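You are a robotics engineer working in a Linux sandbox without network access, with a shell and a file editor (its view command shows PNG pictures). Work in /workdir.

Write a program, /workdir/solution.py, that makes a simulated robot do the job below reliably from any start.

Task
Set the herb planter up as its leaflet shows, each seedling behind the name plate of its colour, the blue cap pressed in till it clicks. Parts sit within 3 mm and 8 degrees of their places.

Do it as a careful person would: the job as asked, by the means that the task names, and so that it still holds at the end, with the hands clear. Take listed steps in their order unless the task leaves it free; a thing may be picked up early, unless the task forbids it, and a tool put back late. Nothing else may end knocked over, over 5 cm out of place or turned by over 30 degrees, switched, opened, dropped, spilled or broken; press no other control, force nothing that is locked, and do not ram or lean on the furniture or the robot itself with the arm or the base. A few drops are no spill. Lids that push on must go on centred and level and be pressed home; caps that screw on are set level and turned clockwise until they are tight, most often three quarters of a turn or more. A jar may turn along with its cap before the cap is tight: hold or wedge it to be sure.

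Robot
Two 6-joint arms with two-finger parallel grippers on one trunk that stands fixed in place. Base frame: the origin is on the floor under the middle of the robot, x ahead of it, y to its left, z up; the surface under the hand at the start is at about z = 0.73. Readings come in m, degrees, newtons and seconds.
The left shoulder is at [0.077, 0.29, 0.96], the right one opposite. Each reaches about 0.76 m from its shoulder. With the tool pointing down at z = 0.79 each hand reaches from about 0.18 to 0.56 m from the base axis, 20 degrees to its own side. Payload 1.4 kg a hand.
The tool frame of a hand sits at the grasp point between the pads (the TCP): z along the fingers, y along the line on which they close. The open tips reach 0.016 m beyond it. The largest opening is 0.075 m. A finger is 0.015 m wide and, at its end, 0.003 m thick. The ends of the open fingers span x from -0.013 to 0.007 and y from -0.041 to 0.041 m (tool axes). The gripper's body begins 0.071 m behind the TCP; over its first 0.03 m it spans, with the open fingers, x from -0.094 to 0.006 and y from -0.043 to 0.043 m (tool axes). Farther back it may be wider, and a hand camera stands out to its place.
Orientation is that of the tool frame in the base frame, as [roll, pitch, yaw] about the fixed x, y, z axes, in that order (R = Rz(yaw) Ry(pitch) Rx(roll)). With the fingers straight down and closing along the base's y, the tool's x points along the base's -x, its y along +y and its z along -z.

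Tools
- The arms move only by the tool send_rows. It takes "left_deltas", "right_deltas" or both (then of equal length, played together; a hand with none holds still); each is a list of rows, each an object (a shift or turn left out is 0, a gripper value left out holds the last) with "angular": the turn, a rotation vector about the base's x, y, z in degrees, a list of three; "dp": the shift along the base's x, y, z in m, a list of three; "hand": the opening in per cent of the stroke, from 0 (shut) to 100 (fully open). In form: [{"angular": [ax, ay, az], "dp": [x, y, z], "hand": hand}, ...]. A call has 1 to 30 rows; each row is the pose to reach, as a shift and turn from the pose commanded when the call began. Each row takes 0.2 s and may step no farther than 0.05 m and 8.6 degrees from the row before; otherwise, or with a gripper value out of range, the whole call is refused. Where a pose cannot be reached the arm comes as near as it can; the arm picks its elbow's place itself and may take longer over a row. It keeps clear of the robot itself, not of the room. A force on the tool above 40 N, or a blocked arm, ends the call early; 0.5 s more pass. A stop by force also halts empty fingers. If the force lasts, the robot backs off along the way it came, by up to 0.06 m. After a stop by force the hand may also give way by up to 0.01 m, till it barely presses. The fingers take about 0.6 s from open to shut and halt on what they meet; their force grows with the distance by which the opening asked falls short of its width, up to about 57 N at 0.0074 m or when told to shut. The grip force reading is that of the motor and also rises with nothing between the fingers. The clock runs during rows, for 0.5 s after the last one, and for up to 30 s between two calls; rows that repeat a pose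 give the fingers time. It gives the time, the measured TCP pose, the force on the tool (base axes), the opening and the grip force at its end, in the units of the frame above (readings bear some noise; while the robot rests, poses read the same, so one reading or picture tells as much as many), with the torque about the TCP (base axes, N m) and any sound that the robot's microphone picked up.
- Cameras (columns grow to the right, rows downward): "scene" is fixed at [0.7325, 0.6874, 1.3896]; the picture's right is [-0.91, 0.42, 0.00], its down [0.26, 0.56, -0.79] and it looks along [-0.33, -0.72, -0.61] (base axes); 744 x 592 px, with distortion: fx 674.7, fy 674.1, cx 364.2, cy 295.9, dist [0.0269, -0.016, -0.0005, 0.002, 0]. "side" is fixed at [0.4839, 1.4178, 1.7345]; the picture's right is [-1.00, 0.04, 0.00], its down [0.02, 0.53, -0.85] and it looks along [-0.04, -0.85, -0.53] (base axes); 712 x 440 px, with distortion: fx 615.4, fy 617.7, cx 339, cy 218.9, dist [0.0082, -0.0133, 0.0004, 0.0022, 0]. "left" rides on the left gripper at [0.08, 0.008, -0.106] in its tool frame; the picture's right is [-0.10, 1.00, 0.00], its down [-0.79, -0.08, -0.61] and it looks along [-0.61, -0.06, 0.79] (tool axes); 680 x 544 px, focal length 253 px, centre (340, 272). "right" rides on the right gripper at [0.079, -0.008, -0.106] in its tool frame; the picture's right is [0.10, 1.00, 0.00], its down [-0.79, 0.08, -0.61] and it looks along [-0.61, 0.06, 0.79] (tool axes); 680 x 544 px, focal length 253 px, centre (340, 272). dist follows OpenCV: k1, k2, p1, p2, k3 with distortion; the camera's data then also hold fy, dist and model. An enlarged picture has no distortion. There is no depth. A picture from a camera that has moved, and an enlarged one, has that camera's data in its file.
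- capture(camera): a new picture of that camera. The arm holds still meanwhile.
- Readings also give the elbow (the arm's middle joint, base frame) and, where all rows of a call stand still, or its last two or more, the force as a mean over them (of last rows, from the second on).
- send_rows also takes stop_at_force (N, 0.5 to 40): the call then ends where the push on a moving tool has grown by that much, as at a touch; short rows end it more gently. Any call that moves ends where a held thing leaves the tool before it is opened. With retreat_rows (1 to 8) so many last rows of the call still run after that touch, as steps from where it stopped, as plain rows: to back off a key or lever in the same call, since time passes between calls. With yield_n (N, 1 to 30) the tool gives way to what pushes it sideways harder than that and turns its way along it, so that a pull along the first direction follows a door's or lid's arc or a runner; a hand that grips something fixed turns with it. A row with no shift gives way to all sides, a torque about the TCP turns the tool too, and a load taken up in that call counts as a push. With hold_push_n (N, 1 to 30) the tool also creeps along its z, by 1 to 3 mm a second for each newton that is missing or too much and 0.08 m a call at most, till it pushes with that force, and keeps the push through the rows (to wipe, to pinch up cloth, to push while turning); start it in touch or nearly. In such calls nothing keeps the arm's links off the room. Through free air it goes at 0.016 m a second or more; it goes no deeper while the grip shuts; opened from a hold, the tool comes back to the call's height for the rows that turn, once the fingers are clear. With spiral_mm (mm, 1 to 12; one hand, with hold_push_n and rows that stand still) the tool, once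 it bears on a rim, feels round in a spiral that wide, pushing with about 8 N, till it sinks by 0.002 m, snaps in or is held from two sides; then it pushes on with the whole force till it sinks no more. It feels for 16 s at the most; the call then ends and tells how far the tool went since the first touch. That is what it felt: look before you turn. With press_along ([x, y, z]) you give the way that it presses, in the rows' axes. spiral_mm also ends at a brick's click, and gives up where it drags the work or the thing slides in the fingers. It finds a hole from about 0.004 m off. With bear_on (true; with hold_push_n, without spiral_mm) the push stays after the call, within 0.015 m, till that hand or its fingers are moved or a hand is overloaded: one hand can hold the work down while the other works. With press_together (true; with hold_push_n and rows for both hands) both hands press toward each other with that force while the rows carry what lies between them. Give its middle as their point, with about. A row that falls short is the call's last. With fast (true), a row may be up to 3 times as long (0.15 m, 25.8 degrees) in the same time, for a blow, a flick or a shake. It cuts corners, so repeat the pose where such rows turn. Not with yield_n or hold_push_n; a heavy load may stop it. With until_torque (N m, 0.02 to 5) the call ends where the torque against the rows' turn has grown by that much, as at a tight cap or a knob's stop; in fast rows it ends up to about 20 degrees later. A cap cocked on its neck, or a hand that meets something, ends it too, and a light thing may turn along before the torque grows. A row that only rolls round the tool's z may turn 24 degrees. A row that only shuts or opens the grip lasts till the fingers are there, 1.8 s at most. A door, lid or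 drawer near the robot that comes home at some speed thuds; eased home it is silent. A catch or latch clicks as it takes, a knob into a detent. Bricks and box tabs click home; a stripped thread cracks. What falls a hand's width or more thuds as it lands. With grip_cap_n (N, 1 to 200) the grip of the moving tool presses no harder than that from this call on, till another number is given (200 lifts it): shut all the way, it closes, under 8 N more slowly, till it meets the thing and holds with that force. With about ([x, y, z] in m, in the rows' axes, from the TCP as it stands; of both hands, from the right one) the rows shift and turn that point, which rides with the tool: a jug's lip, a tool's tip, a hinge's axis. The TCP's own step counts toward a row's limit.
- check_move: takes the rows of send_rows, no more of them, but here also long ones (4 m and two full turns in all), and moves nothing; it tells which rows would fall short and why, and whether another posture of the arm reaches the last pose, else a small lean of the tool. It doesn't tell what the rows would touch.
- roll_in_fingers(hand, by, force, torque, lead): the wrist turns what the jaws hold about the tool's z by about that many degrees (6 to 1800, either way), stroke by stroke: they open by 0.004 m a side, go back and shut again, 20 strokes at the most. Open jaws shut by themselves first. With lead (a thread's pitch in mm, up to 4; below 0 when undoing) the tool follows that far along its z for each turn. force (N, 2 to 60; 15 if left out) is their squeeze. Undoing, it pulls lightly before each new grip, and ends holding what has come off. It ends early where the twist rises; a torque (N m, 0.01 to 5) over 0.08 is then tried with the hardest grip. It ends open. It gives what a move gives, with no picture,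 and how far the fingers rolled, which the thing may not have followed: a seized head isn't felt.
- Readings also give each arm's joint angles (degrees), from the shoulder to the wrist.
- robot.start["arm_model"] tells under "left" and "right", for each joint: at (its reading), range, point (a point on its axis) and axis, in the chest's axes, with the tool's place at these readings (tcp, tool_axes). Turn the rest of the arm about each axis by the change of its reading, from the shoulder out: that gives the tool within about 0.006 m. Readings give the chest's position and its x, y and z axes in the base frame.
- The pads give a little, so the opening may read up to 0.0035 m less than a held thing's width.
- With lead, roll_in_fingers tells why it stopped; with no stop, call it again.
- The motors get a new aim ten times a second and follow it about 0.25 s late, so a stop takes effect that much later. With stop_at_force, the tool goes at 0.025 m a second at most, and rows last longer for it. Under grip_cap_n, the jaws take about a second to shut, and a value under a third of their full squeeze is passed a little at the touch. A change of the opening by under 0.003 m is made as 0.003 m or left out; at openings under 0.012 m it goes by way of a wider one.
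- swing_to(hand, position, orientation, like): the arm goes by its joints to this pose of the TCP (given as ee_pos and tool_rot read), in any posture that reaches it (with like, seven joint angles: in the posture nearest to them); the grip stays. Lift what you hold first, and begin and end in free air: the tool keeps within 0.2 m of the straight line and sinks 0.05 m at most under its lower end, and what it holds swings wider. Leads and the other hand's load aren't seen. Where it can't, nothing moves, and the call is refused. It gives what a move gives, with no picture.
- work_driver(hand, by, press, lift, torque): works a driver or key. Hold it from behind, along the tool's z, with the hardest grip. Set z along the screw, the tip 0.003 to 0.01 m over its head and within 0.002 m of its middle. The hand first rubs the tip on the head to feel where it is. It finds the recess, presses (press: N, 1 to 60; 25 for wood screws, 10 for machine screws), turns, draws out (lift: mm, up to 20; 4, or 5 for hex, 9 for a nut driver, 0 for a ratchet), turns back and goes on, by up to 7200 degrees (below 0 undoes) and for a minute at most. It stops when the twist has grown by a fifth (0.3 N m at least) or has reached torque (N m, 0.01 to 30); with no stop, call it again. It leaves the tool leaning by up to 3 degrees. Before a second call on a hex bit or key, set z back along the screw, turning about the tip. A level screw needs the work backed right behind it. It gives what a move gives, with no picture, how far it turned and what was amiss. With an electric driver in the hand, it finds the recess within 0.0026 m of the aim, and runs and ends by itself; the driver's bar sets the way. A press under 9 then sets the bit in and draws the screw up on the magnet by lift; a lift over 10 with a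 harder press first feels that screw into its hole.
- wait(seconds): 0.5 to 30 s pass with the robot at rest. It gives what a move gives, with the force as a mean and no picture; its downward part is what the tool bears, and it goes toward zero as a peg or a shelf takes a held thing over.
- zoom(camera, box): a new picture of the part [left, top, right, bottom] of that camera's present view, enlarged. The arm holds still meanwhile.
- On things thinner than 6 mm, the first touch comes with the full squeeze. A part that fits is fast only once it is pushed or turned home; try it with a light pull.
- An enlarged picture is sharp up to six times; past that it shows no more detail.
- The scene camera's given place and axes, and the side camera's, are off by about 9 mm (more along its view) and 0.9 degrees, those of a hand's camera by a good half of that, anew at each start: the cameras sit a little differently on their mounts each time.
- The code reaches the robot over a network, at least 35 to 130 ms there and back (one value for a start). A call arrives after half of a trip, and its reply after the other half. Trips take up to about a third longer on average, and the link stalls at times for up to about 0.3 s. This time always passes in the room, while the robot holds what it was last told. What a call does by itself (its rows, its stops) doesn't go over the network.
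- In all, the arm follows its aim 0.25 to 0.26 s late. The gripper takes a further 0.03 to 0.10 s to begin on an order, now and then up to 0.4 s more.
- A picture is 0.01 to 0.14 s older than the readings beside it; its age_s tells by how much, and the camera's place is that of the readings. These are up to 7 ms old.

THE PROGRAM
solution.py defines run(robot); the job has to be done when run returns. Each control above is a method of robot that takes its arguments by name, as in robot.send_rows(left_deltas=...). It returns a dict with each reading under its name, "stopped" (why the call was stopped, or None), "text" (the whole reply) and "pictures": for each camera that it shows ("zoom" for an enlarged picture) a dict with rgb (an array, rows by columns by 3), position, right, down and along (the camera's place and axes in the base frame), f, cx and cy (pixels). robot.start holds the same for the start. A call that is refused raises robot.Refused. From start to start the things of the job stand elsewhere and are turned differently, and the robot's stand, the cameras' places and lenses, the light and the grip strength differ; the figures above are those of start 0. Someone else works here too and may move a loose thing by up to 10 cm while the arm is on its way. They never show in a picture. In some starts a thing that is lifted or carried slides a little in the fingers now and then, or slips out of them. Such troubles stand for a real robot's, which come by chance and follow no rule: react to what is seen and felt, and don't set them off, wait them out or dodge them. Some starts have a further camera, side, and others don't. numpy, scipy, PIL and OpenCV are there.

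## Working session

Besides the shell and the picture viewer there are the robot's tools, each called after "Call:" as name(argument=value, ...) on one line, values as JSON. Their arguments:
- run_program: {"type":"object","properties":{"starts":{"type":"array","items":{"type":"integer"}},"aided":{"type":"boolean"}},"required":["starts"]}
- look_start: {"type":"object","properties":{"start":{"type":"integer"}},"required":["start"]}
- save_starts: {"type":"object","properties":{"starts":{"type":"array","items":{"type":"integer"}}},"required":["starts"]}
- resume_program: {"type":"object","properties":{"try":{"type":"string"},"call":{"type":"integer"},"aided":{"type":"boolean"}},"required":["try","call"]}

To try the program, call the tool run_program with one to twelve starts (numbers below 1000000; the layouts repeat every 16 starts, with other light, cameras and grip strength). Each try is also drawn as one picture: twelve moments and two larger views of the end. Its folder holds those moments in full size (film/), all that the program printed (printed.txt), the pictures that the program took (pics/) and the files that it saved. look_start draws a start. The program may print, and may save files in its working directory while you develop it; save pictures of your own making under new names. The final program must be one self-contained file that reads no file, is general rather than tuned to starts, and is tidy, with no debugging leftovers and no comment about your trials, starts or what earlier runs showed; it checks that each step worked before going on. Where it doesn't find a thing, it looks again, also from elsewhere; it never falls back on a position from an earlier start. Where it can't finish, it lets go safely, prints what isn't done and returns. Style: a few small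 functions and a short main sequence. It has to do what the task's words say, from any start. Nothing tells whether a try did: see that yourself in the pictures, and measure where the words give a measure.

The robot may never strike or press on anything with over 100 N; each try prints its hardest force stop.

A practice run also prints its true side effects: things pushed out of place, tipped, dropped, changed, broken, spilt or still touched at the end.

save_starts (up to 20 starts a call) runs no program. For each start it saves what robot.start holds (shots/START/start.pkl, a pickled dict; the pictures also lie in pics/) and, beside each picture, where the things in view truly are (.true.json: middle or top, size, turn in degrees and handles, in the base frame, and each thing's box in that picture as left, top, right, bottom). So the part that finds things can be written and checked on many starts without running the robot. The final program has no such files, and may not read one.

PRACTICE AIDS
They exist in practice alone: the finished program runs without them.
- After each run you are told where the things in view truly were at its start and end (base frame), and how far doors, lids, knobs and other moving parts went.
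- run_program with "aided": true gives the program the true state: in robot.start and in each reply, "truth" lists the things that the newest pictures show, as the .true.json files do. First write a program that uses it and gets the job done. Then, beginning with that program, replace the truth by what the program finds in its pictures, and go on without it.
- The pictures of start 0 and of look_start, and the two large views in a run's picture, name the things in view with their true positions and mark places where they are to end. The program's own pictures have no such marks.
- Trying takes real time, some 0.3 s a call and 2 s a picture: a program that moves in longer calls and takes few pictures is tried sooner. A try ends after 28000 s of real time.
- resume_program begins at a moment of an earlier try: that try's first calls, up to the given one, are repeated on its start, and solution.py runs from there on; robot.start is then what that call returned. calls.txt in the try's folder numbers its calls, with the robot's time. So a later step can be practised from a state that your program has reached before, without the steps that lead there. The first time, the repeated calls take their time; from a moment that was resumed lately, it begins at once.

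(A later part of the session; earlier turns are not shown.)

```bash
cd /workdir; cat dev/p2_fit.py
```

```text
from p1_shapes import *
from devlog import log  #dbg
# ---------------------------------------------------------------- fitting shapes to pictures


class Body:
    """A thing, hand or camera: a pose on the table or on a parent body, and how far a fit may shift it."""

    def __init__(self, T, shape=None, parent=None, slack=0, name="", colour=None):
        self.T, self.shape, self.parent, self.name, self.colour = T, shape, parent, name, colour
        self.slack = np.zeros(6) + slack

    def chain(self):
        return [self] + (self.parent.chain() if self.parent else [])

    @property
    def world(self):
        return self.parent.world @ self.T if self.parent else self.T

    @property
    def held(self):
        return any(isinstance(b.shape, Hand) for b in self.chain())

    def attach(self, parent):
        self.T, self.parent = inv(parent.world) @ self.world if parent else self.world, parent


class View:
    """A picture without distortion, the camera that took it, and the bodies that may hide things in it."""

    def __init__(self, picture, camera=None, hiders=(), white=None):
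        self.rgb, self.f = picture["rgb"], picture["f"]
        self.centre = np.array([picture["cx"], picture["cy"]]) - .5
        if "dist" in picture:
            K = np.array([[self.f, 0, self.centre[0]], [0, self.f, self.centre[1]], [0, 0, 1]])
            lens = K.copy()
            lens[1, 1] = picture["fy"]
            self.rgb = cv2.undistort(self.rgb, lens, np.array(picture["dist"]), None, K)
        self.size = np.array(self.rgb.shape[1::-1])
        self.soft = cv2.GaussianBlur(self.rgb.astype(np.float32), (0, 0), .8) + 25
        self.camera, self.hiders = camera or Body(camera_pose(picture)), list(hiders)
        self.white, self.pyramid = table_colour(self.rgb) if white is None else white, []

    def maps(self, level):
        """Evidence for edges in eight directions and for each colour, halved in size `level` times."""
        if not self.pyramid:
            self.pyramid.append(np.array(edge_maps(np.log(self.soft)) + colour_maps(self.rgb / self.white)))
        while len(self.pyramid) <= level:
            self.pyramid.append(np.array([cv2.pyrDown(m) for m in self.pyramid[-1]]))
        self.pyramid[level][:, [0, -1]] = self.pyramid[level][:, :, [0, -1]] = 0
        return self.pyramid[level]

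    def evidence(self, Q, kinds, level):
        """What the maps of these kinds hold where the camera sees the points Q."""
        maps, uv = self.maps(level), self.pixels(Q)
        u, v = np.moveaxis(np.clip(uv / 2 ** level + .5, 0, np.array(maps.shape[:0:-1]) - 1).astype(int), -1, 0)
        return np.minimum(maps[kinds, v, u] * np.where(kinds < 8, 1.4 ** level, 1), 1)

    def pixels(self, Q):
        return Q[..., :2] / np.maximum(Q[..., 2:], 1) * self.f + self.centre

    def project(self, P):
        return self.pixels(put(inv(self.camera.world), P))

    def inside(self, uv, border=4):
        return (uv > border).all(-1) & (uv < self.size - 1 - border).all(-1)


HUES = {"purple": (268, 30, .17), "green": (135, 40, .15), "yellow": (50, 10, .33), "blue": (218, 16, .22),
        "red": (357, 16, .28), "wood": (31, 10, .2), "cream": (50, 30, .035)}
COLOURS = [*HUES, "black"]


def table_colour(rgb):
    pixels = rgb[::4, ::4].reshape(-1, 3)
    return np.median(pixels[pixels.min(1) >= np.percentile(pixels.min(1), 85)], 0).astype(np.float32)


def colour_maps(balanced):
    hue, sat, value = cv2.split(cv2.cvtColor(cv2.GaussianBlur(balanced, (0, 0), .8), cv2.COLOR_RGB2HSV))
    maps = [np.clip(3 - 2.5 * np.abs((hue - h + 180) % 360 - 180) / width, 0, 1) * np.clip(2.5 * sat / s - 2, 0, 1)
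            for h, width, s in HUES.values()]
    maps[-1] *= np.clip((.24 - sat) * 15, 0, 1)
    return maps + [np.clip((.46 - value) * 8, 0, 1) * np.clip((.42 - sat) * 8, 0, 1)]


def edge_maps(log):
    gx, gy = cv2.Sobel(log, -1, 1, 0) / 8, cv2.Sobel(log, -1, 0, 1) / 8
    xx, xy, yy = (cv2.GaussianBlur(cv2.transform(m, np.ones((1, 3))), (0, 0), .7) for m in (gx * gx, gx * gy, gy * gy))
    strength, direction = np.sqrt(xx + yy), np.arctan2(2 * xy, xx - yy)
    crest = np.clip((strength - .008) * 40, 0, 1) * np.clip(3 * strength / (cv2.dilate(strength, np.ones((5, 5))) + 1e-6) - 1.5, 0, 1)
    return [crest * np.clip(2.2 * np.cos(direction - k * np.pi / 4) - 1, 0, 1) for k in range(8)]


def camera_pose(picture):
    axes = np.array([picture["right"], picture["down"], picture["along"]]).T
    return pose(1000 * np.array(picture["position"]), Rotation.from_matrix(axes).as_matrix())


def hidden(P, eye, shape, margin):
    """Which points the shape hides from the eye, all in the shape's frame."""
    length = norm(eye - P)
    ray = (eye - P) / length[:, None] + 1e-9
    cuts = np.stack([(shape.lo - 2 - P) / ray, (shape.hi + 2 - P) / ray])
    t, end = np.maximum(cuts.min(0).max(1), 1.), np.minimum(cuts.max(0).min(1), length - 5)
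    result, live = np.zeros(len(P), bool), np.flatnonzero(t < end)
    while len(live):
        steps = t[live, None] + np.arange(12) * 1.3
        d = shape.dist(P[live, None] + steps[..., None] * ray[live, None])
        result[live] = ((d < np.minimum(margin, .4 * steps - 1.5).clip(-.25)) & (steps < end[live, None])).any(1)
        t[live] = steps[:, -1] + np.maximum(1.3, .7 * d[:, -1])
        live = live[~result[live] & (t[live] < end[live])]
    return result


def in_sight(view, body, P, others):
    """Which of the body's points show in the view; without others, just which of them face the camera."""
    eye, W = view.camera.world[:3, 3], put(body.world, P)
    if others is None:
        return ~hidden(P, put(inv(body.world), eye), body.shape, -.25)
    seen = view.inside(view.project(W)) & (put(inv(view.camera.world), W)[:, 2] > 20)
    for other in [body] + [b for b in [*view.hiders, *others] if b is not body]:
        back = inv(other.world)
        if seen.any():
            seen[seen] = ~hidden(put(back, W[seen]), put(back, eye), other.shape, -.25 if other is body else 1.2)
    return seen


def edge_samples(view, body):
    """The body's edge points in the camera frame, their pixels and the edges' normals in the picture."""
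    T = inv(view.camera.world) @ body.world
    E = body.shape.edges(inv(T)[:3, 3])
    Q = put(T, E[:, :3])
    uv = view.pixels(Q)
    along = view.pixels(Q + E[:, 3:] @ T[:3, :3].T) - uv
    return E[:, :3], Q, uv, along[:, ::-1] * (1, -1) / (norm(along)[:, None] + 1e-9)


def find_edges(view, uv, normal, reach):
    """The offset of the likeliest edge along each normal, and how clear it is."""
    s = np.arange(-reach - 1, reach + 1.01, .5)
    profile = 0
    for k in (-2.4, -1.2, 0, 1.2, 2.4):
        at = (uv[:, None] + s[:, None] * normal[:, None] + k * normal[:, None, ::-1] * (1, -1)).astype(np.float32)
        profile += cv2.remap(view.soft, at[..., 0], at[..., 1], cv2.INTER_CUBIC, borderMode=cv2.BORDER_REPLICATE)
    g, s = norm((profile[:, 2:] - profile[:, :-2]) / profile.mean(1, keepdims=True)), s[2:-2]
    a, b, c = g[:, :-2], g[:, 1:-1], g[:, 2:]
    merit = ((b >= a) & (b > c)) * np.sqrt(np.minimum(b, .25)) * np.exp(-(s / reach) ** 2)
    best = np.arange(len(uv)), merit.argmax(1)
    a, b, c = a[best], b[best], c[best]
    offset = s[best[1]] + .25 * np.clip((a - c) / np.minimum(a - 2 * b + c, -1e-9), -1, 1)
    return offset, np.clip((b - .015) / .05, 0, 1) * (merit[best] > 0)


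def pixel_slopes(view, body, Q, normal, free):
    """How each edge sample moves along its normal as the free bodies shift and turn."""
    pull = view.f / Q[:, 2:] * np.c_[normal, -(normal * Q[:, :2]).sum(1) / Q[:, 2]]
    J = np.zeros((len(Q), len(free), 6))
    for k, b in enumerate(free):
        sign = (b in body.chain()) - (b in view.camera.chain())
        if sign:
            T = inv(b.world) @ view.camera.world
            local = pull @ T[:3, :3].T
            J[:, k] = sign * np.c_[local, np.radians(np.cross(put(T, Q), local))]
    return J.reshape(len(Q), -1)


@contextmanager
def keeping(pairs, *kept):
    """Of the bodies that these (view, body) pairs hang on, all but the kept ones go back to where they were."""
    poses = {b: b.T for view, body in pairs for b in view.camera.chain() + body.chain() if b not in kept}
    yield
    for b, T in poses.items():
        b.T = T


def fit(pairs, others=(), reaches=(8, 5, 3, 2, 2), kept=None, anchors=None):
    """Shift every body that has slack until the edges of the (view, body) pairs lie on those of the pictures.

    If some are named as kept, the rest go back to where they were. Slack counts from a body's anchor, if it has one.
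    """
    free = list({id(b): b for v, body in pairs for b in v.camera.chain() + body.chain() if b.slack.any()}.values())
    origin, stiffness = [(anchors or {}).get(b, b.T) for b in free], np.maximum(np.ravel([b.slack for b in free]), 1e-4) ** -2.
    seen = {}
    for round_, reach in enumerate(reaches):
        rows = {}
        for k, (view, body) in enumerate(pairs):
            P, Q, uv, normal = edge_samples(view, body)
            if round_ in (0, len(reaches) - 2):
                seen[k] = in_sight(view, body, P, others)
            if seen[k].any():
                Q, uv, normal = Q[seen[k]], uv[seen[k]], normal[seen[k]]
                rows[k] = (pixel_slopes(view, body, Q, normal, free), *find_edges(view, uv, normal, reach))
        if not rows or not free:
            break
        J, offset, clear = (np.concatenate(column) for column in zip(*rows.values()))
        x, dx = np.ravel([untwist(inv(T) @ b.T) for T, b in zip(origin, free)]), np.zeros(J.shape[1])
        for sharpness in (2, 2.4, 2.8, 3.2, 3.6):
            w = clear / (1 + ((offset - J @ dx) * sharpness / reach) ** 2) ** 2 / max(1, reach / 3) ** 2
            dx = np.linalg.solve(J.T @ (J * w[:, None]) + np.diag(stiffness), J.T @ (w * offset) - stiffness * x)
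        for b, step in zip(free, dx.reshape(-1, 6)):
            b.T = b.T @ twist(step)
    for b, T in zip(free, origin):
        b.T = b.T if kept is None or b in kept else T


def agreement(views, body, others):
    """How well the body's edges lie on those of the pictures: about 1 if it is there, under 0.4 if not, NaN unseen."""
    hits = []
    for view in views:
        P, Q, uv, normal = edge_samples(view, body)
        seen = in_sight(view, body, P, others)
        if seen.any():
            near = np.clip(.45 * view.f / Q[seen, 2], 1.2, 2.6)
            offset, clear = find_edges(view, uv[seen], normal[seen], 2 + int(near.mean() > 1.6))
            hits += list((np.abs(offset) < near) * clear)
    return sum(hits) / (len(hits) + 2) / (.6 if body.shape is TROUGH else .9) if len(hits) > 7 else np.nan


def certainty(views, body, others):
    """How surely the thing is there, going by its edges and its colour in the two views that show it best."""
    scores = []
    for view in views:
        P = body.shape.painted[in_sight(view, body, body.shape.painted, others)]
        if len(P) > max(3, len(body.shape.painted) / 12):
            paint = view.evidence(put(inv(view.camera.world) @ body.world, P), 8 + COLOURS.index(body.colour), 0)
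            scores.append(agreement([view], body, others) * min(1, .25 + 1.3 * paint.mean() ** .5))
    scores = sorted(score for score in scores if score >= 0)
    return np.mean(scores[-2:]) - .1 * (len(scores) < min(2, len(views))) if scores else np.nan


def marks(view, body, others, most):
    """Points of the body that show, in the camera frame, with the kind of evidence that each should meet."""
    P, Q, _, normal = edge_samples(view, body)
    kinds = np.round(np.arctan2(normal[:, 1], normal[:, 0]) * 8 / np.pi).astype(int) % 8
    found = [(Q, kinds, in_sight(view, body, P, others))]
    if body.colour:
        P = body.shape.painted
        found.append((put(inv(view.camera.world) @ body.world, P), np.full(len(P), 8 + COLOURS.index(body.colour)),
                      in_sight(view, body, P, others)))
    picks = [np.flatnonzero(seen) for _, _, seen in found]
    picks = [k[np.linspace(0, len(k) - 1, min(len(k), n)).astype(int)] for k, n in zip(picks, (most, most // 2))]
    return (np.concatenate([column[i][k] for column, k in zip(found, picks)]) for i in (0, 1))


def twists(X):
    T = np.tile(np.eye(4), (len(X), 1, 1))
    T[:, :3, :3], T[:, :3, 3] = Rotation.from_rotvec(X[:, 3:], degrees=True).as_matrix(), X[:, :3]
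    return T


def shifted(view, mover, Q, changes):
    """The camera-frame points Q after each of these changes to the mover."""
    A = inv(view.camera.world) @ mover.world
    T = (A @ (np.linalg.inv(changes) if mover in view.camera.chain() else changes) @ inv(A)).astype(np.float32)
    return Q.astype(np.float32) @ T[:, :3, :3].transpose(0, 2, 1) + T[:, None, :3, 3]


def search(pairs, mover, others=()):
    """Shift one body, well beyond its slack, to where the pairs agree best with their pictures, coarse to fine."""
    found = [(view, *marks(view, body, others, 400 // len(pairs) + 20)) for view, body in pairs]
    found = [entry for entry in found if len(entry[1])]
    if not found:
        return
    probes = twists(np.vstack([np.zeros(6), np.diag(mover.slack) / 10]))
    moves = np.hstack([view.pixels(shifted(view, mover, Q, probes)).reshape(7, -1) for view, Q, _ in found])
    metric = 100 * (moves[1:] - moves[0]) @ (moves[1:] - moves[0]).T / moves.shape[1]
    top = int(np.clip(np.log2(np.sqrt(np.trace(metric))) - .5, 1, 4))
    random = np.random.default_rng(0)
    X = random.normal(size=(2000, 6)) * random.uniform(.3, 1.8, (2000, 1)) * (mover.slack > 0)
    for level in [*np.repeat(range(top, 0, -1), 2), 0, 0]:
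        changes = twists(X * mover.slack)
        score = np.hstack([view.evidence(shifted(view, mover, Q, changes), kinds, level) for view, Q, kinds in found])
        X = X[np.argsort(.002 * (X ** 2).sum(1) - score.mean(1))[:30]]
        steps = random.multivariate_normal(np.zeros(6), np.linalg.inv(metric * 3 / 4 ** level + 2 * np.eye(6)), 600)
        X = np.vstack([X, np.tile(X, (20, 1)) + steps * (mover.slack > 0)])
    mover.T = mover.T @ twist(X[0] * mover.slack)


def best_of(tries):
    return max(tries, key=lambda entry: entry[0])[1]


def showing(views, body, others, count=3):
    """The body's mean agreement in the views that show it best; 0 where none shows it."""
    scores = sorted(score for score in (agreement([view], body, others) for view in views) if score >= 0)
    return np.mean(scores[-count:] or 0)


def refind(views, body, mover, slack, others):
    """Search for a better pose of the body by shifting the mover, and keep it if it is clearly better."""
    pairs, kept, tries = [(view, body) for view in views], mover.slack, []
    for wide in (False, True):
        mover.slack = slack if wide else kept
        if wide:
            search(pairs, mover, others)
        fit(pairs, others, (4, 3, 2), [mover])
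        tries.append((np.nan_to_num(agreement(views, body, others)) - .08 * wide, mover.T))
    log("refind", body.name, tries[0][0], tries[1][0] + .08, untwist(inv(tries[0][1]) @ tries[1][1]))  #dbg
    mover.T, mover.slack = best_of(tries), kept


def realign(views, trough, others):
    """A fit of the trough can be off by a wall's thickness along its length, so try it from both sides too."""
    pairs, tries = [(view, b) for view in views for b in others if trough in b.chain()], []
    for shift in (0, -4, 4):
        with keeping(pairs):
            trough.T = start = trough.T @ pose((shift, 0, 0))
            fit(pairs, others, (3, 2))
            tries.append((showing(views, trough, others, len(views)) - .02 * bool(shift), start))
    log("realign", np.array([100 * t[0] for t in tries]).round(), quiet=tries[0][0] > max(t[0] for t in tries[1:]) + .04)  #dbg
    trough.T = best_of(tries)
```

```bash
cd /workdir; cat dev/p4_arm.py; cat dev/devlog.py
```

```text
from p3_reach import *
from devlog import *  #dbg
# ---------------------------------------------------------------- moving and looking with an arm

PINCH, SLIDE = np.array([1, .5, 1, 1, 2, 1]), np.array([3, .5, 5, 2, 10, 2])  # how a held part may sit: as a rule, at worst


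class Trouble(Exception):
    """A step did not work out."""


def blend(A, B, n=12):
    """Poses along the straight way from A to B."""
    s = np.linspace(0, 1, n)[:, None]
    path = twists(np.c_[A[:3, 3] + s * (B - A)[:3, 3], s * angles(B[:3, :3] @ A[:3, :3].T)])
    path[:, :3, :3] = path[:, :3, :3] @ A[:3, :3]
    return path


def difference(A, B):
    """The shift and the turn, in base axes, that take the pose A to the pose B."""
    return (B[..., :3, 3] - A[:3, 3],
            Rotation.from_matrix(B[..., :3, :3] @ A[:3, :3].T).as_rotvec(degrees=True))


def paced(path, step):
    """Poses of the path, one for each row, that start and end gently and are at most a step apart."""
    gaps = [max(norm(shift) / step, norm(spin) / 7) for shift, spin in map(difference, path, path[1:])]
    way, picked, at = np.r_[0, np.cumsum(gaps)] + np.arange(len(path)) * 1e-9, [], 0
    while at < way[-1] - 1e-6 or not picked:
        at = min(way[-1], at + min(1, .3 + .6 * at, .15 + .5 * (way[-1] - at)))
        k = min(np.interp(at, way, range(len(path))), len(path) - 1.000001)
        picked.append(blend(path[int(k)], path[int(k) + 1], 101)[round(100 * (k % 1))])
    return np.array(picked)


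class Eye:
    """A camera. Its mover is the body that a fit shifts to set the camera's place right; doubt says by how many mm."""
    SLACK = np.array([1, 1, 1.5, .1, .1, .1])

    def __init__(self, robot, name, things):
        self.robot, self.name, self.things = robot, name, things
        self.camera = self.mover = Body(camera_pose(robot.start["pictures"][name]))
        self.wide, self.hiders, self.doubt = View(robot.start["pictures"][name], self.camera), [], 6

    def picture(self, box):
        if box:
            return self.robot.zoom(camera=self.name, box=box)["pictures"]["zoom"]
        return self.robot.capture(camera=self.name)["pictures"][self.name]

    def view(self, point=None, span=None):
        """A new picture: the whole view, or an enlarged one that shows so many mm round the point."""
        self.mover.slack = self.doubt * self.SLACK
        if point is None:
            self.wide = View(self.picture(None), self.camera, self.hiders)
            return self.wide
        size, depth = self.wide.size, max(put(inv(self.camera.world), point)[2], 30)
        half = size / 2 * np.clip(span * self.wide.f / depth / size[0], 1 / 6, 1)
        middle = np.clip(self.wide.project(point) + .5, half, size - half)
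        box = [float(v) for v in (*(middle - half), *(middle + half))]
        return View(self.picture(box), self.camera, self.hiders, self.wide.white)

    def register(self, view, spread=1, others=(), insist=False):
        """Set the camera's place right by the known things, and by the held one in other cameras' views.

        Returns whether the pictures then agree with them. If they do not, the best try is kept only where insisted on.
        """
        pairs, T, tries = [(view, b) for b in self.things if not b.held], self.mover.T, []
        pairs += [(other, b) for other in others for b in self.things if self.mover in b.chain()]
        for attempt in (1, 1.7, .5):
            self.mover.T, self.mover.slack = T, self.SLACK * self.doubt * spread * attempt
            search(pairs, self.mover, self.things)
            with keeping(pairs, self.mover):
                fit(pairs, self.things, (5, 3, 2))
                scores = np.array([agreement([v], b, self.things) for v, b in pairs])
            good = (scores > .6).sum() >= np.clip((scores >= 0).sum() / 2, 1, 4)
            tries.append((good + np.nansum(scores ** 2), self.mover.T))
            log("register", self.name, good, (100 * scores[scores >= 0]).round(), untwist(inv(T) @ self.mover.T), quiet=good and attempt == 1)  #dbg
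            if good:
                break
        self.mover.T, self.mover.slack = best_of(tries) if good or insist else T, self.SLACK * self.doubt
        return good

    def trust(self):
        """Keep what a fit has found out about the camera's place."""
        self.doubt = .3


class Arm(Eye):
    """One arm. Its hand's true stance is the one its motors read plus an offset, which each look sets right."""
    SLACK = np.array([1, 1, 1, .33, .33, .33])

    def __init__(self, robot, side, things):
        super().__init__(robot, side, things)
        self.shoulder = np.array([60, 300 if side == "left" else -300, 960.])
        self.hand = self.mover = Body(None)
        self.offset, self.read, self.still, self.held = np.zeros(6), None, True, None
        self.helpers, self.shunned = [], []  # the other eyes; tool poses where a grip has failed
        self.note(robot.start)
        self.camera.attach(self.hand)
        self.mount = self.camera.T

    def stance(self, T):
        return stance_of(T, self.shoulder) - self.offset

    def poses(self, stances):
        return poses_of(np.array(stances) + self.offset, self.shoulder)

    def note(self, reply):
        """Take in the readings of a reply."""
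        R = Rotation.from_euler("xyz", reply[self.name + "_tool_rot"], degrees=True).as_matrix()
        read = pose(1000 * np.array(reply[self.name + "_ee_pos"]), R)
        shift, spin = difference(read if self.read is None else self.read, read)
        self.doubt = min(max(self.doubt, 4), self.doubt + norm(shift) / 70 + norm(spin) / 20)
        self.read, self.gap = read, 1000 * reply[self.name + "_finger_gap"]
        self.hand.T, self.hand.shape = self.poses([stance_of(read, self.shoulder)])[0], Hand(self.gap)

    def trust(self):
        self.offset, self.doubt = stance_of(self.hand.T, self.shoulder) - stance_of(self.read, self.shoulder), .7

    def send(self, poses, opening=None, **options):
        """Play these tool poses as the rows of one call."""
        shifts, spins = difference(self.read, poses_of(within_reach(self.stance(np.array(poses)), 3), self.shoulder))
        rows = [{"dp": list(np.round(shift / 1000, 6)), "angular": list(np.round(spin, 3))} for shift, spin in zip(shifts, spins)]
        if opening is not None:
            rows = [{**row, "hand": float(np.clip(opening / .75, 0, 100))} for row in rows]
        try:
            reply = self.robot.send_rows(**{self.name + "_deltas": rows}, **options)
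        except self.robot.Refused as refusal:
            raise Trouble(f"a move was refused ({refusal})")
        self.note(reply)
        odd(reply, options)  #dbg
        self.still = False
        if self.held and (self.gap < self.held_gap / 2 or "left the tool" in str(reply["stopped"])):
            part, self.held = self.held, None
            part.attach(None)
            self.things.remove(part)
            raise Trouble(f"the {part.name} slipped out of the fingers")
        return reply

    def follow(self, path, step=35, **options):
        poses = paced(path, step)
        for _ in range(12):
            reply = self.send(poses[:30], **options)
            shift, spin = difference(poses[:30][-1], self.hand.T)
            if reply["stopped"] or norm(shift) > 40 or norm(spin) > 15:
                break
            if len(poses) <= 30:
                return
            poses = paced(np.array([self.hand.T, *poses[30:]]), step)
        raise Trouble("the arm did not get where it was sent")

    def move(self, T, step=15, **options):
        self.follow(blend(self.hand.T, T), step, **options)

    def run_up(self, T):
        """A pose a little above and beside this one. Coming from there, every joint's friction acts the same way."""
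        return self.poses([self.stance(T) + (.6, 1, 11, 0, 1.7, 2.4)])[0]

    def settle(self, T, **options):
        """Come down to a near pose by way of its run-up."""
        via = self.run_up(T)
        return self.send([*paced(blend(self.hand.T, via), 20), via, *blend(via, T, 9)[[3, 6, 7, 8]]], **options)

    def fingers(self, opening, **options):
        return self.send([self.hand.T] * 2, opening, **options)

    def route(self, T, bodies):
        """The lowest clear way up, round the trunk and down to the pose."""
        points = np.vstack([self.hand.shape.skin] + ([put(self.held.T, self.held.shape.skin)] if self.held else []))
        ends, best = np.array([self.hand.T, T]), None
        for height in np.arange(ends[:, 2, 3].min(), TABLE + 300, 15):
            start, end = self.stance(ends)
            tops = self.stance(np.array([raised(E, max(height - E[2, 3], 0)) for E in ends]))
            stances = np.vstack([np.linspace(a, b, n, endpoint=False) for a, b, n in
                                 ((start, tops[0], 6), (*tops, 40), (tops[1], end, 6))])
            path = np.vstack([self.poses(within_reach(stances, min(20, *leeway(np.array([start, end]))[0]))), [T]])
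            room = clearances(puts(path[6:47], points), [b for b in bodies if b is not self.held]).min()
            if not best or room > best[0] + 1:
                best = room, path
            if room > 18:
                break
        return best[1]

    def travel(self, T, bodies, **options):
        self.follow(np.vstack([self.route(self.run_up(T), bodies), [T]]), **options)

    def view(self, point=None, span=None):
        """As for any camera, once the arm has come to rest."""
        for _ in range(8):
            if not self.still:
                before = self.read
                self.note(self.robot.wait(seconds=.5))
                self.still = norm(difference(before, self.read)[0]) < .35
                log("moving", np.r_[difference(before, self.read)], quiet=self.still)  #dbg
        return super().view(point, span)

    def calibrate(self):
        """Find how the camera really sits on its mount, from the fingers' edges at two openings."""
        pairs, mount = [], Body(self.camera.T, slack=(3, 3, 6, .4, .4, .4))
        for opening in (26, 75):
            self.fingers(opening)
            pairs.append((View(self.picture([240., 190., 440., 350.]), mount), Body(np.eye(4), self.hand.shape)))
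        search(pairs, mount)
        fit(pairs)
        self.camera.T = mount.T

    def look(self, subject, focus, helped=False):
        """Take pictures, refit the hand and the subject to them and return them.

        The other cameras help where that is asked for, and where the hand's own does not show the subject.
        """
        things, held = self.things, self.held
        helpers = [eye for eye in self.helpers * helped if eye.doubt <= 2 or eye.register(eye.view())]
        views = [self.view(), self.view(focus, 160)]
        if held and not agreement(views, held, things) > .7:
            refind(views, held, held.parent, SLIDE, things)
        for eye in helpers:
            eye.doubt = min(eye.doubt, 2)
            views.append(eye.view(focus, 260))
        if self.doubt > 2:
            self.register(views[0], 1, views[2:], insist=True)
        self.hand.slack = min(self.doubt, 2) * self.SLACK
        kept = None if helpers else [self.hand] + (subject.chain() if subject else [])
        if helpers and subject and subject.chain()[-1].shape is TROUGH:
            realign(views, subject.chain()[-1], things)
        fit([(view, b) for view in views for b in things if not b.held], things, (7, 5, 3, 2, 2), kept)
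        if subject and showing(views, subject, things) < (.9 if helpers else .7):
            refind(views, subject, subject, subject.slack, things)
        if held and showing(views, held, things) < .8:
            refind(views, held, held.parent, SLIDE, things)
        if subject and not helped and showing(views, subject, things) < .55:
            return self.look(subject, focus, helped=True)
        fit([(view, b) for view in views for b in things], things, (3, 2, 2), kept)
        for eye in [self] + helpers:
            eye.trust()
        snap(self, views)  #dbg
        return views
import sys,numpy as np,cv2,time
np.set_printoptions(suppress=True,precision=1,linewidth=200)
_N=[0]; _F=[None]; T0=time.time()
def fmt(v): return f'{v:.2f}' if isinstance(v,(float,np.floating)) else str(v)
def log(*a,quiet=False):
    if quiet: return
    if _F[0] is None: _F[0]=open('log.txt','w')
    print(f'[{_N[0]} {time.time()-T0:.0f}s]',*map(fmt,a),file=_F[0],flush=True)
def brief(r):
    keep=[l for l in r['text'].split('\n') if not any(k in l for k in ('_ee_pos','_tool_rot','joint angles','_elbow','chest','_torque','clock','finger_gap','grasp_force','wrist_force','mean force','joints allow','stops so far'))]
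    return ' | '.join(keep)[:300]
def odd(r,options):
    if 'hold_push_n' not in options and (r['stopped'] or brief(r)): log('  !',r['stopped'],brief(r),[k for k in r if 'sound' in k])
def snap(arm,views):
    import dbg
    _N[0]+=1
    cv2.imwrite(f'o{_N[0]:03d}.jpg',montage([dbg.draw(v,arm.things,others=arm.things) for v in views]))
def montage(ims):
    ims=[cv2.copyMakeBorder(i[:544,:700],0,max(0,544-i.shape[0]),0,max(0,700-i.shape[1]),0) for i in ims]
    if len(ims)>4: ims=ims[1:]
    if len(ims)==3: ims.append(ims[0]*0)
    return np.hstack(ims) if len(ims)<3 else np.vstack([np.hstack(ims[:2]),np.hstack(ims[2:4])])
import pickle
class Counting:
    def __init__(self,robot,n=0): self._r,self.n,self.start,self.Refused=robot,n,robot.start,robot.Refused
    def __getattr__(self,k):
        f=getattr(self._r,k)
        def g(**kw):
            self.n+=1; return f(**kw)
        return g
def _shared():
    import p1_shapes as p
    return {k:getattr(p,k) for k in 'TROUGH LID RACK PLATE STAND CUP POT CAP STICK'.split()}
def checkpoint(job,name):
    r=job.arms[0].robot; sh={id(v):k for k,v in _shared().items()}; sh[id(r)]='robot'
    if getattr(checkpoint,'n',None)==r.n: return
    checkpoint.n=r.n
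    class P(pickle.Pickler):
        def persistent_id(self,o): return sh.get(id(o))
    for e in job.eyes: e.goal=None; e.wide.pyramid=[]; e.wide.soft=None; e.wide.rgb=None
    with open(f'cp{r.n}.pkl','wb') as f: P(f).dump(job)
    log('--- call',r.n,name)
def restore(path,robot):
    sh=_shared(); sh['robot']=robot
    class U(pickle.Unpickler):
        def persistent_load(self,k): return sh[k]
    return U(open(path,'rb')).load()
```

```bash
cd /workdir; cat dev/p3_reach.py
```

```text
from p2_fit import *
# ---------------------------------------------------------------- what an arm can reach
# A stance is the bearing, radius and height of the wrist about the shoulder, and the hand's pitch,
# sideways tilt and roll. Paths that are straight in these terms go round the trunk.

UPPER_ARM, FOREARM, WRIST_LINK, WRIST_TO_TCP = 264, 252.3, 73.7, np.array([44, 0, 166.7])


def stance_of(T, shoulder):
    x, z = T[..., :3, 0], T[..., :3, 2]
    wrist = T[..., :3, 3] - T[..., :3, :3] @ WRIST_TO_TCP - shoulder
    bearing = np.arctan2(wrist[..., 1], wrist[..., 0])
    c, s = np.cos(bearing), np.sin(bearing)
    pitch = np.arctan2(z[..., 0] * c + z[..., 1] * s, z[..., 2]) % (2 * np.pi)
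    unrolled = np.stack([np.cos(pitch) * c, np.cos(pitch) * s, -np.sin(pitch)], -1)
    roll = np.arctan2((np.cross(unrolled, x) * z).sum(-1), (unrolled * x).sum(-1))
    tilt = np.arcsin(np.clip(z[..., 0] * s - z[..., 1] * c, -1, 1))
    return np.stack([np.degrees(bearing), norm(wrist[..., :2]), wrist[..., 2], *np.degrees([pitch, tilt, roll])], -1)


def poses_of(stances, shoulder):
    bearing, radius, height = np.radians(stances[:, 0]), stances[:, 1], stances[:, 2]
    T = np.tile(np.eye(4), (len(stances), 1, 1))
    R = Rotation.from_euler("z", bearing[:, None]) * Rotation.from_euler("YXZ", stances[:, 3:], degrees=True)
    T[:, :3, :3] = R.as_matrix()
    T[:, :3, 3] = shoulder + R.apply(WRIST_TO_TCP) + np.c_[radius * np.cos(bearing), radius * np.sin(bearing), height]
    return T


def leeway(stances):
    """How many mm the arm could still stretch in these stances, and how many degrees its joints have left."""
    _, radius, height, pitch, tilt, roll = np.moveaxis(stances, -1, 0)
    out, up = radius - 20 - WRIST_LINK * np.sin(np.radians(pitch)), height - WRIST_LINK * np.cos(np.radians(pitch))
    span = np.hypot(out, up)
    bend = np.arccos(np.clip((span ** 2 - UPPER_ARM ** 2 - FOREARM ** 2) / (2 * UPPER_ARM * FOREARM), -1, 1))
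    lift = np.arctan2(out, up) - np.arctan2(FOREARM * np.sin(bend), UPPER_ARM + FOREARM * np.cos(bend))
    wrist = pitch - np.degrees(lift + bend) - 13.8
    return UPPER_ARM + FOREARM - span, np.min([88 - abs(wrist), 70 - abs(tilt), 118 - abs(roll), (radius - 185) / 3], 0)


def within_reach(stances, stretch):
    """The stances, drawn in as far as is needed to leave the arm so much stretch."""
    for _ in range(4):
        stances = stances - np.outer(np.clip(stretch - leeway(stances)[0], 0, None), (0, 1, 0, 0, 0, 0))
    return stances


def puts(poses, P):
    return P @ poses[:, :3, :3].transpose(0, 2, 1) + poses[:, None, :3, 3]


def clearances(P, bodies, most=25):
    """How near each cloud of points comes to the table and to each body: an array of clouds by obstacles."""
    found, flat = [P[..., 2].min(1) - TABLE], P.reshape(-1, 3)
    for body in bodies:
        corners = put(body.world, grid(*zip(body.shape.lo, body.shape.hi)))
        near = np.flatnonzero(flat[:, 2] < corners[:, 2].max() + most)
        near = near[(np.abs(flat[near] - corners.mean(0)) < np.ptp(corners, axis=0) / 2 + most).all(1)]
        d = np.full(len(flat), float(most))
        d[near] = body.shape.dist(put(inv(body.world), flat[near]))
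        found.append(d.reshape(P.shape[:2]).min(1))
    return np.array(found).T


def shortfall(value, least, ample):
    """A cost that is nothing from an ample value on and rules out a value under the least."""
    return np.where(value < least, 1000, 3 * np.clip((ample - value) / (ample - least), 0, 1) ** 2)


def pose_costs(poses, arm, opening, bodies):
    """How awkward it is to come down to each of these tool poses with the fingers open."""
    stances = stance_of(poses, arm.shoulder)
    stretch, joints = np.minimum(leeway(stances), leeway(stances + (0, -2, 50, 0, 0, 0)))
    cost = 5 * shortfall(stretch, -6, 10) + shortfall(stretch, -6, 35) + shortfall(joints, 4, 16)
    cost += stances[:, 4:] ** 2 @ (3e-4, 4e-5)
    for T in arm.shunned:
        cost += 8 * np.exp(-norm(poses[:, :3, 3] - T[:3, 3]) ** 2 / 900 - ((poses - T)[:, :3, :3] ** 2).sum((1, 2)) * 2)
    hand, fine = Hand(opening), cost < 1000
    for points, least, ample in ((hand.bulk, 2, 20), (hand.fingers, .5, 7)):
        if fine.any():
            swept = np.hstack([puts(raised(poses[fine], dz), points) for dz in (0, 18)])
            cost[fine] += shortfall(clearances(swept, bodies), least, ample).sum(1)
            fine = cost < 1000
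    return cost


# ---------------------------------------------------------------- choosing grips


class Grip:
    """A way to hold a part: tool poses in the part's frame that its symmetry makes equal.

    The fingers reach so deep past the point (x, 0), and their tips come down to the height `low`.
    """

    def __init__(self, x, low, spins, lean, depth, width, cost=0, squeeze=None):
        T = pose(R=turn(0, 180 - lean, 0)) @ pose((.32 * depth - 2.5, 0, depth - 15.5))
        T = raised(T, low - put(T, Hand(0).fingers)[:, 2].min())
        self.poses = np.array([pose((x, 0, 0), turn(0, 0, spin)) @ T for spin in spins])
        self.depth = depth  #dbg
        self.width, self.opening, self.cost, self.squeeze = width, min(75, width + 24), cost + (lean / 35) ** 2, squeeze


def round_grips(width, *kinds, step=12):
    return [Grip(0, low, range(0, 360, step), lean, depth, width, cost) for low, depth, cost, leans in kinds for lean in leans]


def reaching_grips(width, lows, depths, cost=0):
    """Grips for the edge of the reach. They are light, so that they do not squeeze the part out of the fingertips."""
    return [Grip(0, low, range(0, 360, 3), lean, depth, width, cost + k / 2 + (9 - depth) ** 2 / 25, 5)
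            for k, low in enumerate(lows) for depth in depths for lean in range(56, 81, 2)]


LEANS, STEEP = (-36, -24, -12, 0, 10, 18, 25, 31, 36, 41, 46, 51), (54, 57, 60, 62, 64)
GRIPS = {
    PLATE: [Grip(0, 18, [spin], lean, 10, 4) for spin in (0, 180) for lean in LEANS],
    LID: [Grip(x, 6, [spin], lean, 7, 58, ((x - 7) / 70) ** 2)
          for x in (-100, -60, -25, 7, 40, 70, 105) for spin in (0, 180) for lean in LEANS]
    + [Grip(x, 6, [spin], lean, 7, 22, 1 + (x / 55) ** 2) for x in (-124, -60, 4) for spin in (90, 270) for lean in LEANS],
    CUP: round_grips(51.4, (32, 9, 0, LEANS), (38, 6, 5, LEANS), (32, 9, 0, STEEP), (35, 6, 2, STEEP)),
    POT: round_grips(32, (37, 9, 0, LEANS), (43, 7, 4, LEANS), (37, 9, 0, STEEP), (41, 6, 2, STEEP)),
    CAP: round_grips(27, (10, 6, 0, LEANS + (-18, -6)), (11, 5, 2, STEEP), step=6),
    STICK: round_grips(16, (57, 7, 0, LEANS), (57, 5, 2, STEEP)),
}
REACHING = {CUP: reaching_grips(51.4, (32, 35, 38), (6, 3, 0, -3)),
            POT: reaching_grips(32, (39, 43), (9, 6)) + reaching_grips(26, (58, 66, 73), (9, 6), 5)}
DROP = {CUP: 7, POT: 7}  # these are let go so far above their seats, as the fingers reach below their rims


def grip_costs(part, T, arms, bodies, grips, final=False):
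    """For each arm and grip, the cost of holding the part at the pose T, and the best of the equal tool poses."""
    T = raised(T, DROP.get(part.shape, 0) * final)
    bodies = [b for b in bodies if b is not part] + [Body(T, part.shape)]
    costs = [[pose_costs(T @ grip.poses, arm, grip.width + 12 if final else grip.opening, bodies) + grip.cost / 2
              for grip in grips] for arm in arms]
    return [np.array([[best(cost) for cost in row] for row in costs]) for best in (np.min, np.argmin)]


def distance(P, arms):
    """How far the points are from the nearer arm."""
    return np.min([norm(P[..., :2] - arm.shoulder[:2]) for arm in arms], 0)


def next_move(part, goal, rests, arms, bodies):
    """The first of the fewest and easiest moves that bring the part to its goal, by way of rests if need be.

    Returns the arm, the grip, the tool pose in the part's frame, where the part goes and the tool pose there; or None.
    """
    stops, grips = [goal, part.world], GRIPS[part.shape]
    if part.shape in REACHING and distance(part.world[:3, 3], arms) > 700:
        costs = grip_costs(part, part.world, arms, bodies, REACHING[part.shape])[0].min(0)
        grips = grips + [REACHING[part.shape][k] for k in np.argsort(costs)[:8]]
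    tables = [grip_costs(part, T, arms, bodies, grips, T is goal) for T in stops]
    if (tables[0][0] + tables[1][0]).min() > 9:
        stops += rests
        tables += [grip_costs(part, T, arms, bodies, grips) for T in rests]
    costs = np.array([table[0] for table in tables])
    hops = (costs[:, None] + costs).min((2, 3)) + 5 + 1000 * np.eye(len(stops))
    to_go = np.r_[0, np.full(len(stops) - 1, 1000.)]
    for _ in range(3):
        to_go = np.minimum(to_go, (hops + to_go).min(1))
    stop = (hops[1] + to_go).argmin()
    if hops[1, stop] + to_go[stop] < 1000:
        arm, k = np.unravel_index((costs[1] + costs[stop]).argmin(), costs.shape[1:])
        grip = grips[k]
        return arms[arm], grip, grip.poses[tables[1][1][arm, k]], stops[stop], grip.poses[tables[stop][1][arm, k]]
```

```bash
cd /workdir; cat dev/p1_shapes.py
```

```text
import itertools
from contextlib import contextmanager

import cv2
import numpy as np
from scipy.spatial.transform import Rotation

# ---------------------------------------------------------------- geometry (mm and degrees)

TABLE = 730.0


def pose(p=(0, 0, 0), R=np.eye(3)):
    T = np.eye(4)
    T[:3, :3], T[:3, 3] = R, p
    return T


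def turn(*v):
    """Rotation matrix of a rotation vector."""
    return cv2.Rodrigues(np.radians(np.array(v, float)))[0]


def angles(R):
    """Rotation vector of a rotation matrix."""
    return Rotation.from_matrix(R[:3, :3]).as_rotvec(degrees=True)


def twist(x):
    return pose(x[:3], turn(*x[3:]))


def untwist(T):
    return np.r_[T[:3, 3], angles(T)]


def inv(T):
    return pose(-T[:3, :3].T @ T[:3, 3], T[:3, :3].T)


def put(T, P):
    return P @ T[:3, :3].T + T[:3, 3]


def raised(T, dz):
    return pose((0, 0, dz)) @ T


def norm(v):
    return np.linalg.norm(v, axis=-1)


def grid(*axes):
    return np.array(list(itertools.product(*axes)), float)


def box_dist(P, lo, hi):
    q = np.maximum(np.array(lo, float) - P, P - np.array(hi, float))
    deepest = np.maximum(np.maximum(q[..., 0], q[..., 1]), q[..., 2])
    return norm(np.maximum(q, 0)) + np.minimum(deepest, 0)


def line(a, b, n):
    """n edge samples, each a point and its direction."""
    a, b = np.array(a, float), np.array(b, float)
    return np.hstack([a + (np.arange(n)[:, None] + .5) / n * (b - a), np.tile((b - a) / norm(b - a), (n, 1))])


def ring(r, z, x=0, n=28):
    a = np.arange(n) * 2 * np.pi / n
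    return np.stack([x + r * np.cos(a), r * np.sin(a), z + 0 * a, -np.sin(a), np.cos(a), 0 * a], 1)


def rectangle(x0, x1, y0, y1, z, nx, ny, cut):
    return np.vstack([line((x0 + cut, y, z), (x1 - cut, y, z), nx) for y in (y0, y1)]
                     + [line((x, y0 + cut, z), (x, y1 - cut, z), ny) for x in (x0, x1)])


def box_edges(lo, hi, n):
    return np.vstack([rectangle(lo[0], hi[0], lo[1], hi[1], z, n[0], n[1], .5) for z in (lo[2], hi[2])]
                     + [line((x, y, lo[2]), (x, y, hi[2]), n[2]) for x in (lo[0], hi[0]) for y in (lo[1], hi[1])])


def box_skin(lo, hi, step):
    P = grid(*[np.linspace(a, b, int(np.ceil((b - a) / step)) + 1) for a, b in zip(lo, hi)])
    return P[box_dist(P, lo, hi) > -1e-6]


# ---------------------------------------------------------------- the shapes of the kit
# A shape has bounds (lo, hi), a distance function, the edges seen from an eye and skin points.

CUP_X, CAP_X, STICK_X, SLOT_Y = (-92, -28, 36), 86, 116, -54
FLOOR_Z, SLOT_Z, RIM_Z, LID_Z = 8, 18, 62, (7.8, 16)


class Block:
    def __init__(self, lo, hi, samples=(10, 4, 6)):
        self.lo, self.hi = np.array(lo, float), np.array(hi, float)
        self.lines, self.skin = box_edges(lo, hi, samples), box_skin(lo, hi, 8)
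        self.painted = grid(*[np.linspace(a, b, 7)[1:-1] for a, b in zip(lo[:2], hi[:2])], hi[2:])

    def dist(self, P):
        return box_dist(P, self.lo, self.hi)

    def edges(self, eye):
        return self.lines


class Lid(Block):
    HOLES = [(x, 21) for x in CUP_X] + [(CAP_X, 10.25), (STICK_X, 4.45)]

    def __init__(self):
        super().__init__((-135, -29, LID_Z[0]), (135, 29, LID_Z[1]), (26, 8, 2))
        self.lines = np.vstack([self.lines] + [ring(r, z, x, 24) for x, r in self.HOLES for z in LID_Z])
        top = grid(np.arange(-131, 132, 9), (-25, -13, 0, 13, 25), [LID_Z[1]])
        self.painted = top[self.dist(top - (0, 0, 4)) < -2]

    def dist(self, P):
        holes = [r - np.hypot(P[..., 0] - x, P[..., 1]) for x, r in self.HOLES]
        return np.max([super().dist(P)] + holes, 0)


class Rack(Block):
    def __init__(self):
        super().__init__((-110, -20, 0), (110, 20, 16))
        self.lines = np.vstack([box_edges((-110, -20, 0), (110, 20, 6), (12, 4, 1))]
                               + [box_edges((-110, y, 6), (110, y + 9.2, 16), (12, 2, 2)) for y in (-11.9, 2.7)])
        self.painted = np.vstack([grid(range(-100, 101, 10), (-y, y), [z]) for y, z in ((7, 16), (16, 6))])

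    def dist(self, P):
        folded = np.concatenate([np.abs(P[..., :2]), P[..., 2:]], -1)
        return np.minimum(box_dist(P, (-110, -20, 0), (110, 20, 6)), box_dist(folded, (-110, 2.7, 0), (110, 11.9, 16)))


class Trough:
    """Its origin lies under the middle of the tub; x runs to the right and y to the back."""
    lo, hi = np.array([-140., -66, 0]), np.array([140., 38, RIM_Z])
    sharp = np.vstack([rectangle(-135, 135, -28, 28, FLOOR_Z, 20, 6, 6)]
                      + [rectangle(x - 26.6, x + 26.6, SLOT_Y - 6.8, SLOT_Y + 6.8, FLOOR_Z, 5, 3, .7) for x in CUP_X]
                      + [rectangle(x + s * 22.6, x + s * 26.6, SLOT_Y - 2.6, SLOT_Y + 2.6, SLOT_Z, 1, 4, 0)
                         for x in CUP_X for s in (-1, 1)])
    rounded = [(1.8, rectangle(-133, 133, -26.3, 26.3, RIM_Z - 1.8, 22, 10, 5)),
               (1.6, rectangle(-138.2, 138.2, -64.4, 36.5, FLOOR_Z - 1.6, 20, 12, 3)),
               (2, np.vstack([line((x, y, 12), (x, y, 57), 6) for x in (-132.3, 132.3) for y in (-25.5, 25.5)])),
               (.8, np.vstack([line((x - 21, SLOT_Y + y, SLOT_Z - .8), (x + 21, SLOT_Y + y, SLOT_Z - .8), 6)
                               for x in CUP_X for y in (-6, -3.4, 3.4, 6)]))]
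    painted = np.vstack([grid(range(-120, 121, 20), (-28, -24.5, 24.5, 28), (25, 48)),
                         grid(range(-120, 121, 20), (-38, 0), [FLOOR_Z])])

    def dist(self, P):
        tub = np.maximum(box_dist(P, (-132.8, -25.8, 0), (132.8, 25.8, RIM_Z - 2.3)) - 2,
                         -box_dist(P, (-131.5, -24.8, FLOOR_Z), (131.5, 24.8, 200)))
        Q = P - (0, SLOT_Y, 0)
        Q[..., 0] -= CUP_X[1] + 64 * np.clip(np.round((Q[..., 0] - CUP_X[1]) / 64), -1, 1)
        slots = np.maximum(box_dist(Q, (-26.6, -6.6, 0), (26.6, 6.6, SLOT_Z - .2)),
                           -box_dist(Q, (-22.6, -2.7, FLOOR_Z), (22.6, 2.7, 200)))
        return np.min([tub, slots, box_dist(P, (-138, -64, 2), (138, 36, FLOOR_Z - 2)) - 2], 0)

    def edges(self, eye):
        found = [self.sharp]
        for radius, cores in self.rounded:
            side = np.cross(cores[:, 3:], eye - cores[:, :3])
            side = np.pad(radius * side / norm(side)[:, None], ((0, 0), (0, 3)))
            found += [cores + side, cores - side]
        return np.vstack(found)


class Lathe:
    """A round part, from its profile of (radius, height) and the rings that show as edges."""

    def __init__(self, profile, rings, bore=None, plant=None, painted_from=0):
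        self.profile, self.bore, self.plant = np.array(profile, float), bore, plant
        r, self.top = self.profile[:, 0].max(), profile[-1][1]
        self.lo, self.hi = np.array([-r, -r, 0]), np.array([r, r, plant or self.top])
        self.lines = np.vstack([ring(*c) for c in rings])
        heights = np.linspace(0, self.top, int(self.top / 5) + 2)
        self.skin = np.vstack([ring(self.radius(z), z, n=14)[:, :3] for z in heights]
                              + [ring(r / 2, self.top, n=6)[:, :3]] * (not plant))
        self.painted = self.skin[self.skin[:, 2] >= painted_from]

    def radius(self, z):
        return np.interp(z, self.profile[:, 1], self.profile[:, 0])

    def dist(self, P):
        r, z = np.hypot(P[..., 0], P[..., 1]), P[..., 2]
        d = np.maximum(r - self.radius(z), np.maximum(-z, z - self.top))
        if self.bore:
            d = np.maximum(d, np.minimum(self.bore - r, z - 3))
        if self.plant:
            d = np.minimum(d, np.maximum(r - 13, np.maximum(self.top - z, z - self.plant)))
        return d

    def edges(self, eye):
        found, bearing = [self.lines], np.arctan2(eye[1], eye[0])
        for (r0, z0), (r1, z1) in zip(self.profile, self.profile[1:]):
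            if z1 - z0 > 3:
                half = np.arccos(np.clip((r0 + (r1 - r0) / (z1 - z0) * (eye[2] - z0)) / max(norm(eye[:2]), 1), -1, 1))
                found += [line((r0 * np.cos(a), r0 * np.sin(a), z0), (r1 * np.cos(a), r1 * np.sin(a), z1),
                               int((z1 - z0) / 2.5) + 2) for a in (bearing - half, bearing + half)]
        return np.vstack(found)


FINGER = [(15.5, -4, 3), (8, -9, 3.7), (0, -16, 5.1), (-10, -23, 6.9), (-20, -29, 10), (-32, -38, 15), (-45, -47, 21), (-57, -75, 25)]


class Hand:
    """Fingers, gripper body and wrist in the tool frame, at a given opening."""
    lo, hi = np.array([-100., -65, -190]), np.array([10., 65, 16])

    bulk = np.vstack([grid(np.linspace(-94, 7, 9), np.linspace(-45, 45, 8), [-68]),
                      *[rectangle(-94, 7, -45, 45, z, 7, 6, 0)[:, :3] for z in (-84, -100)],
                      line((7, 0, -115), (70, 0, -115), 5)[:, :3],
                      put(pose((87, 0, -116), turn(0, -37.6, 0)), box_skin((-12, -20, -12), (12, 20, 12), 14)),
                      *[ring(36, z, -44, 10)[:, :3] for z in (-125, -160, -200)]])

    def __init__(self, gap):
        self.half = gap / 2
        self.fingers = np.array([(x, s * (self.half + y), z) for s in (-1, 1) for z, back, thick in FINGER
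                                 for x in np.linspace(back, 7, 3 + int(-back / 18)) for y in (0, thick)])
        self.skin = np.vstack([self.fingers, self.bulk])

    def dist(self, P):
        x, y, z = P[..., 0], np.abs(P[..., 1]) - self.half, P[..., 2]
        finger = np.max([x - 6.5, np.interp(z, (-65, -45, -20, 0, 13), (-94, -46.4, -28.8, -15.9, -4.2)) - x,
                         -y, y - np.interp(z, (-55, -14, 13), (24.8, 7.6, 2.7)), z - 13.1, -75 - z], 0)
        wrist = np.maximum(np.hypot(x + 44, P[..., 1]) - 31, np.abs(z + 140) - 50)
        return np.min([finger, wrist, box_dist(P, (-94, -46, -100), (7, 46, -61))], 0)

    def edges(self, eye):
        found = []
        for s in (-1, 1):
            outer = [(6.5, s * (self.half + t), z) for t, z in ((0, 13.1), (2.7, 13.1), (7.55, -14), (21, -46))]
            inner = [(x, s * self.half, z) for x, z in ((6.5, 13.1), (-4.2, 13.1), (-15.9, 0), (-28.8, -20))]
            found += [line(a, b, int(norm(np.subtract(a, b)) / 2.2) + 1)
                      for path in (outer, inner) for a, b in zip(path, path[1:])]
        return np.vstack(found)


TROUGH, LID, RACK = Trough(), Lid(), Rack()
PLATE = Block((-22, -2, 0), (22, 2, 36), (10, 4, 8))
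STAND = Block((-20, -20, 0), (20, 20, 28), (6, 6, 5))
CUP = Lathe([(16.2, 0), (19, 20), (19.3, 36.3), (25.5, 36.31), (25.5, 44)],
            [(16.2, 0), (25.5, 36.3), (25.5, 44), (18.3, 44)], bore=17.5)
POT = Lathe([(13, 0), (16, 36.7), (16, 52.7)], [(13, 0), (16, 52.7)], plant=85)
CAP = Lathe([(9.3, 0), (9.9, 1.5), (9.9, 8), (13.4, 8.01), (13.4, 18.8), (12.3, 20)],
            [(9.3, 0), (13.4, 8), (13.4, 18.8), (12.3, 20)])
STICK = Lathe([(4, 0), (4, 53.8), (8, 53.81), (8, 66.5), (6.5, 68)], [(8, 53.8), (8, 66.5), (6.5, 68)],
              painted_from=54)
```

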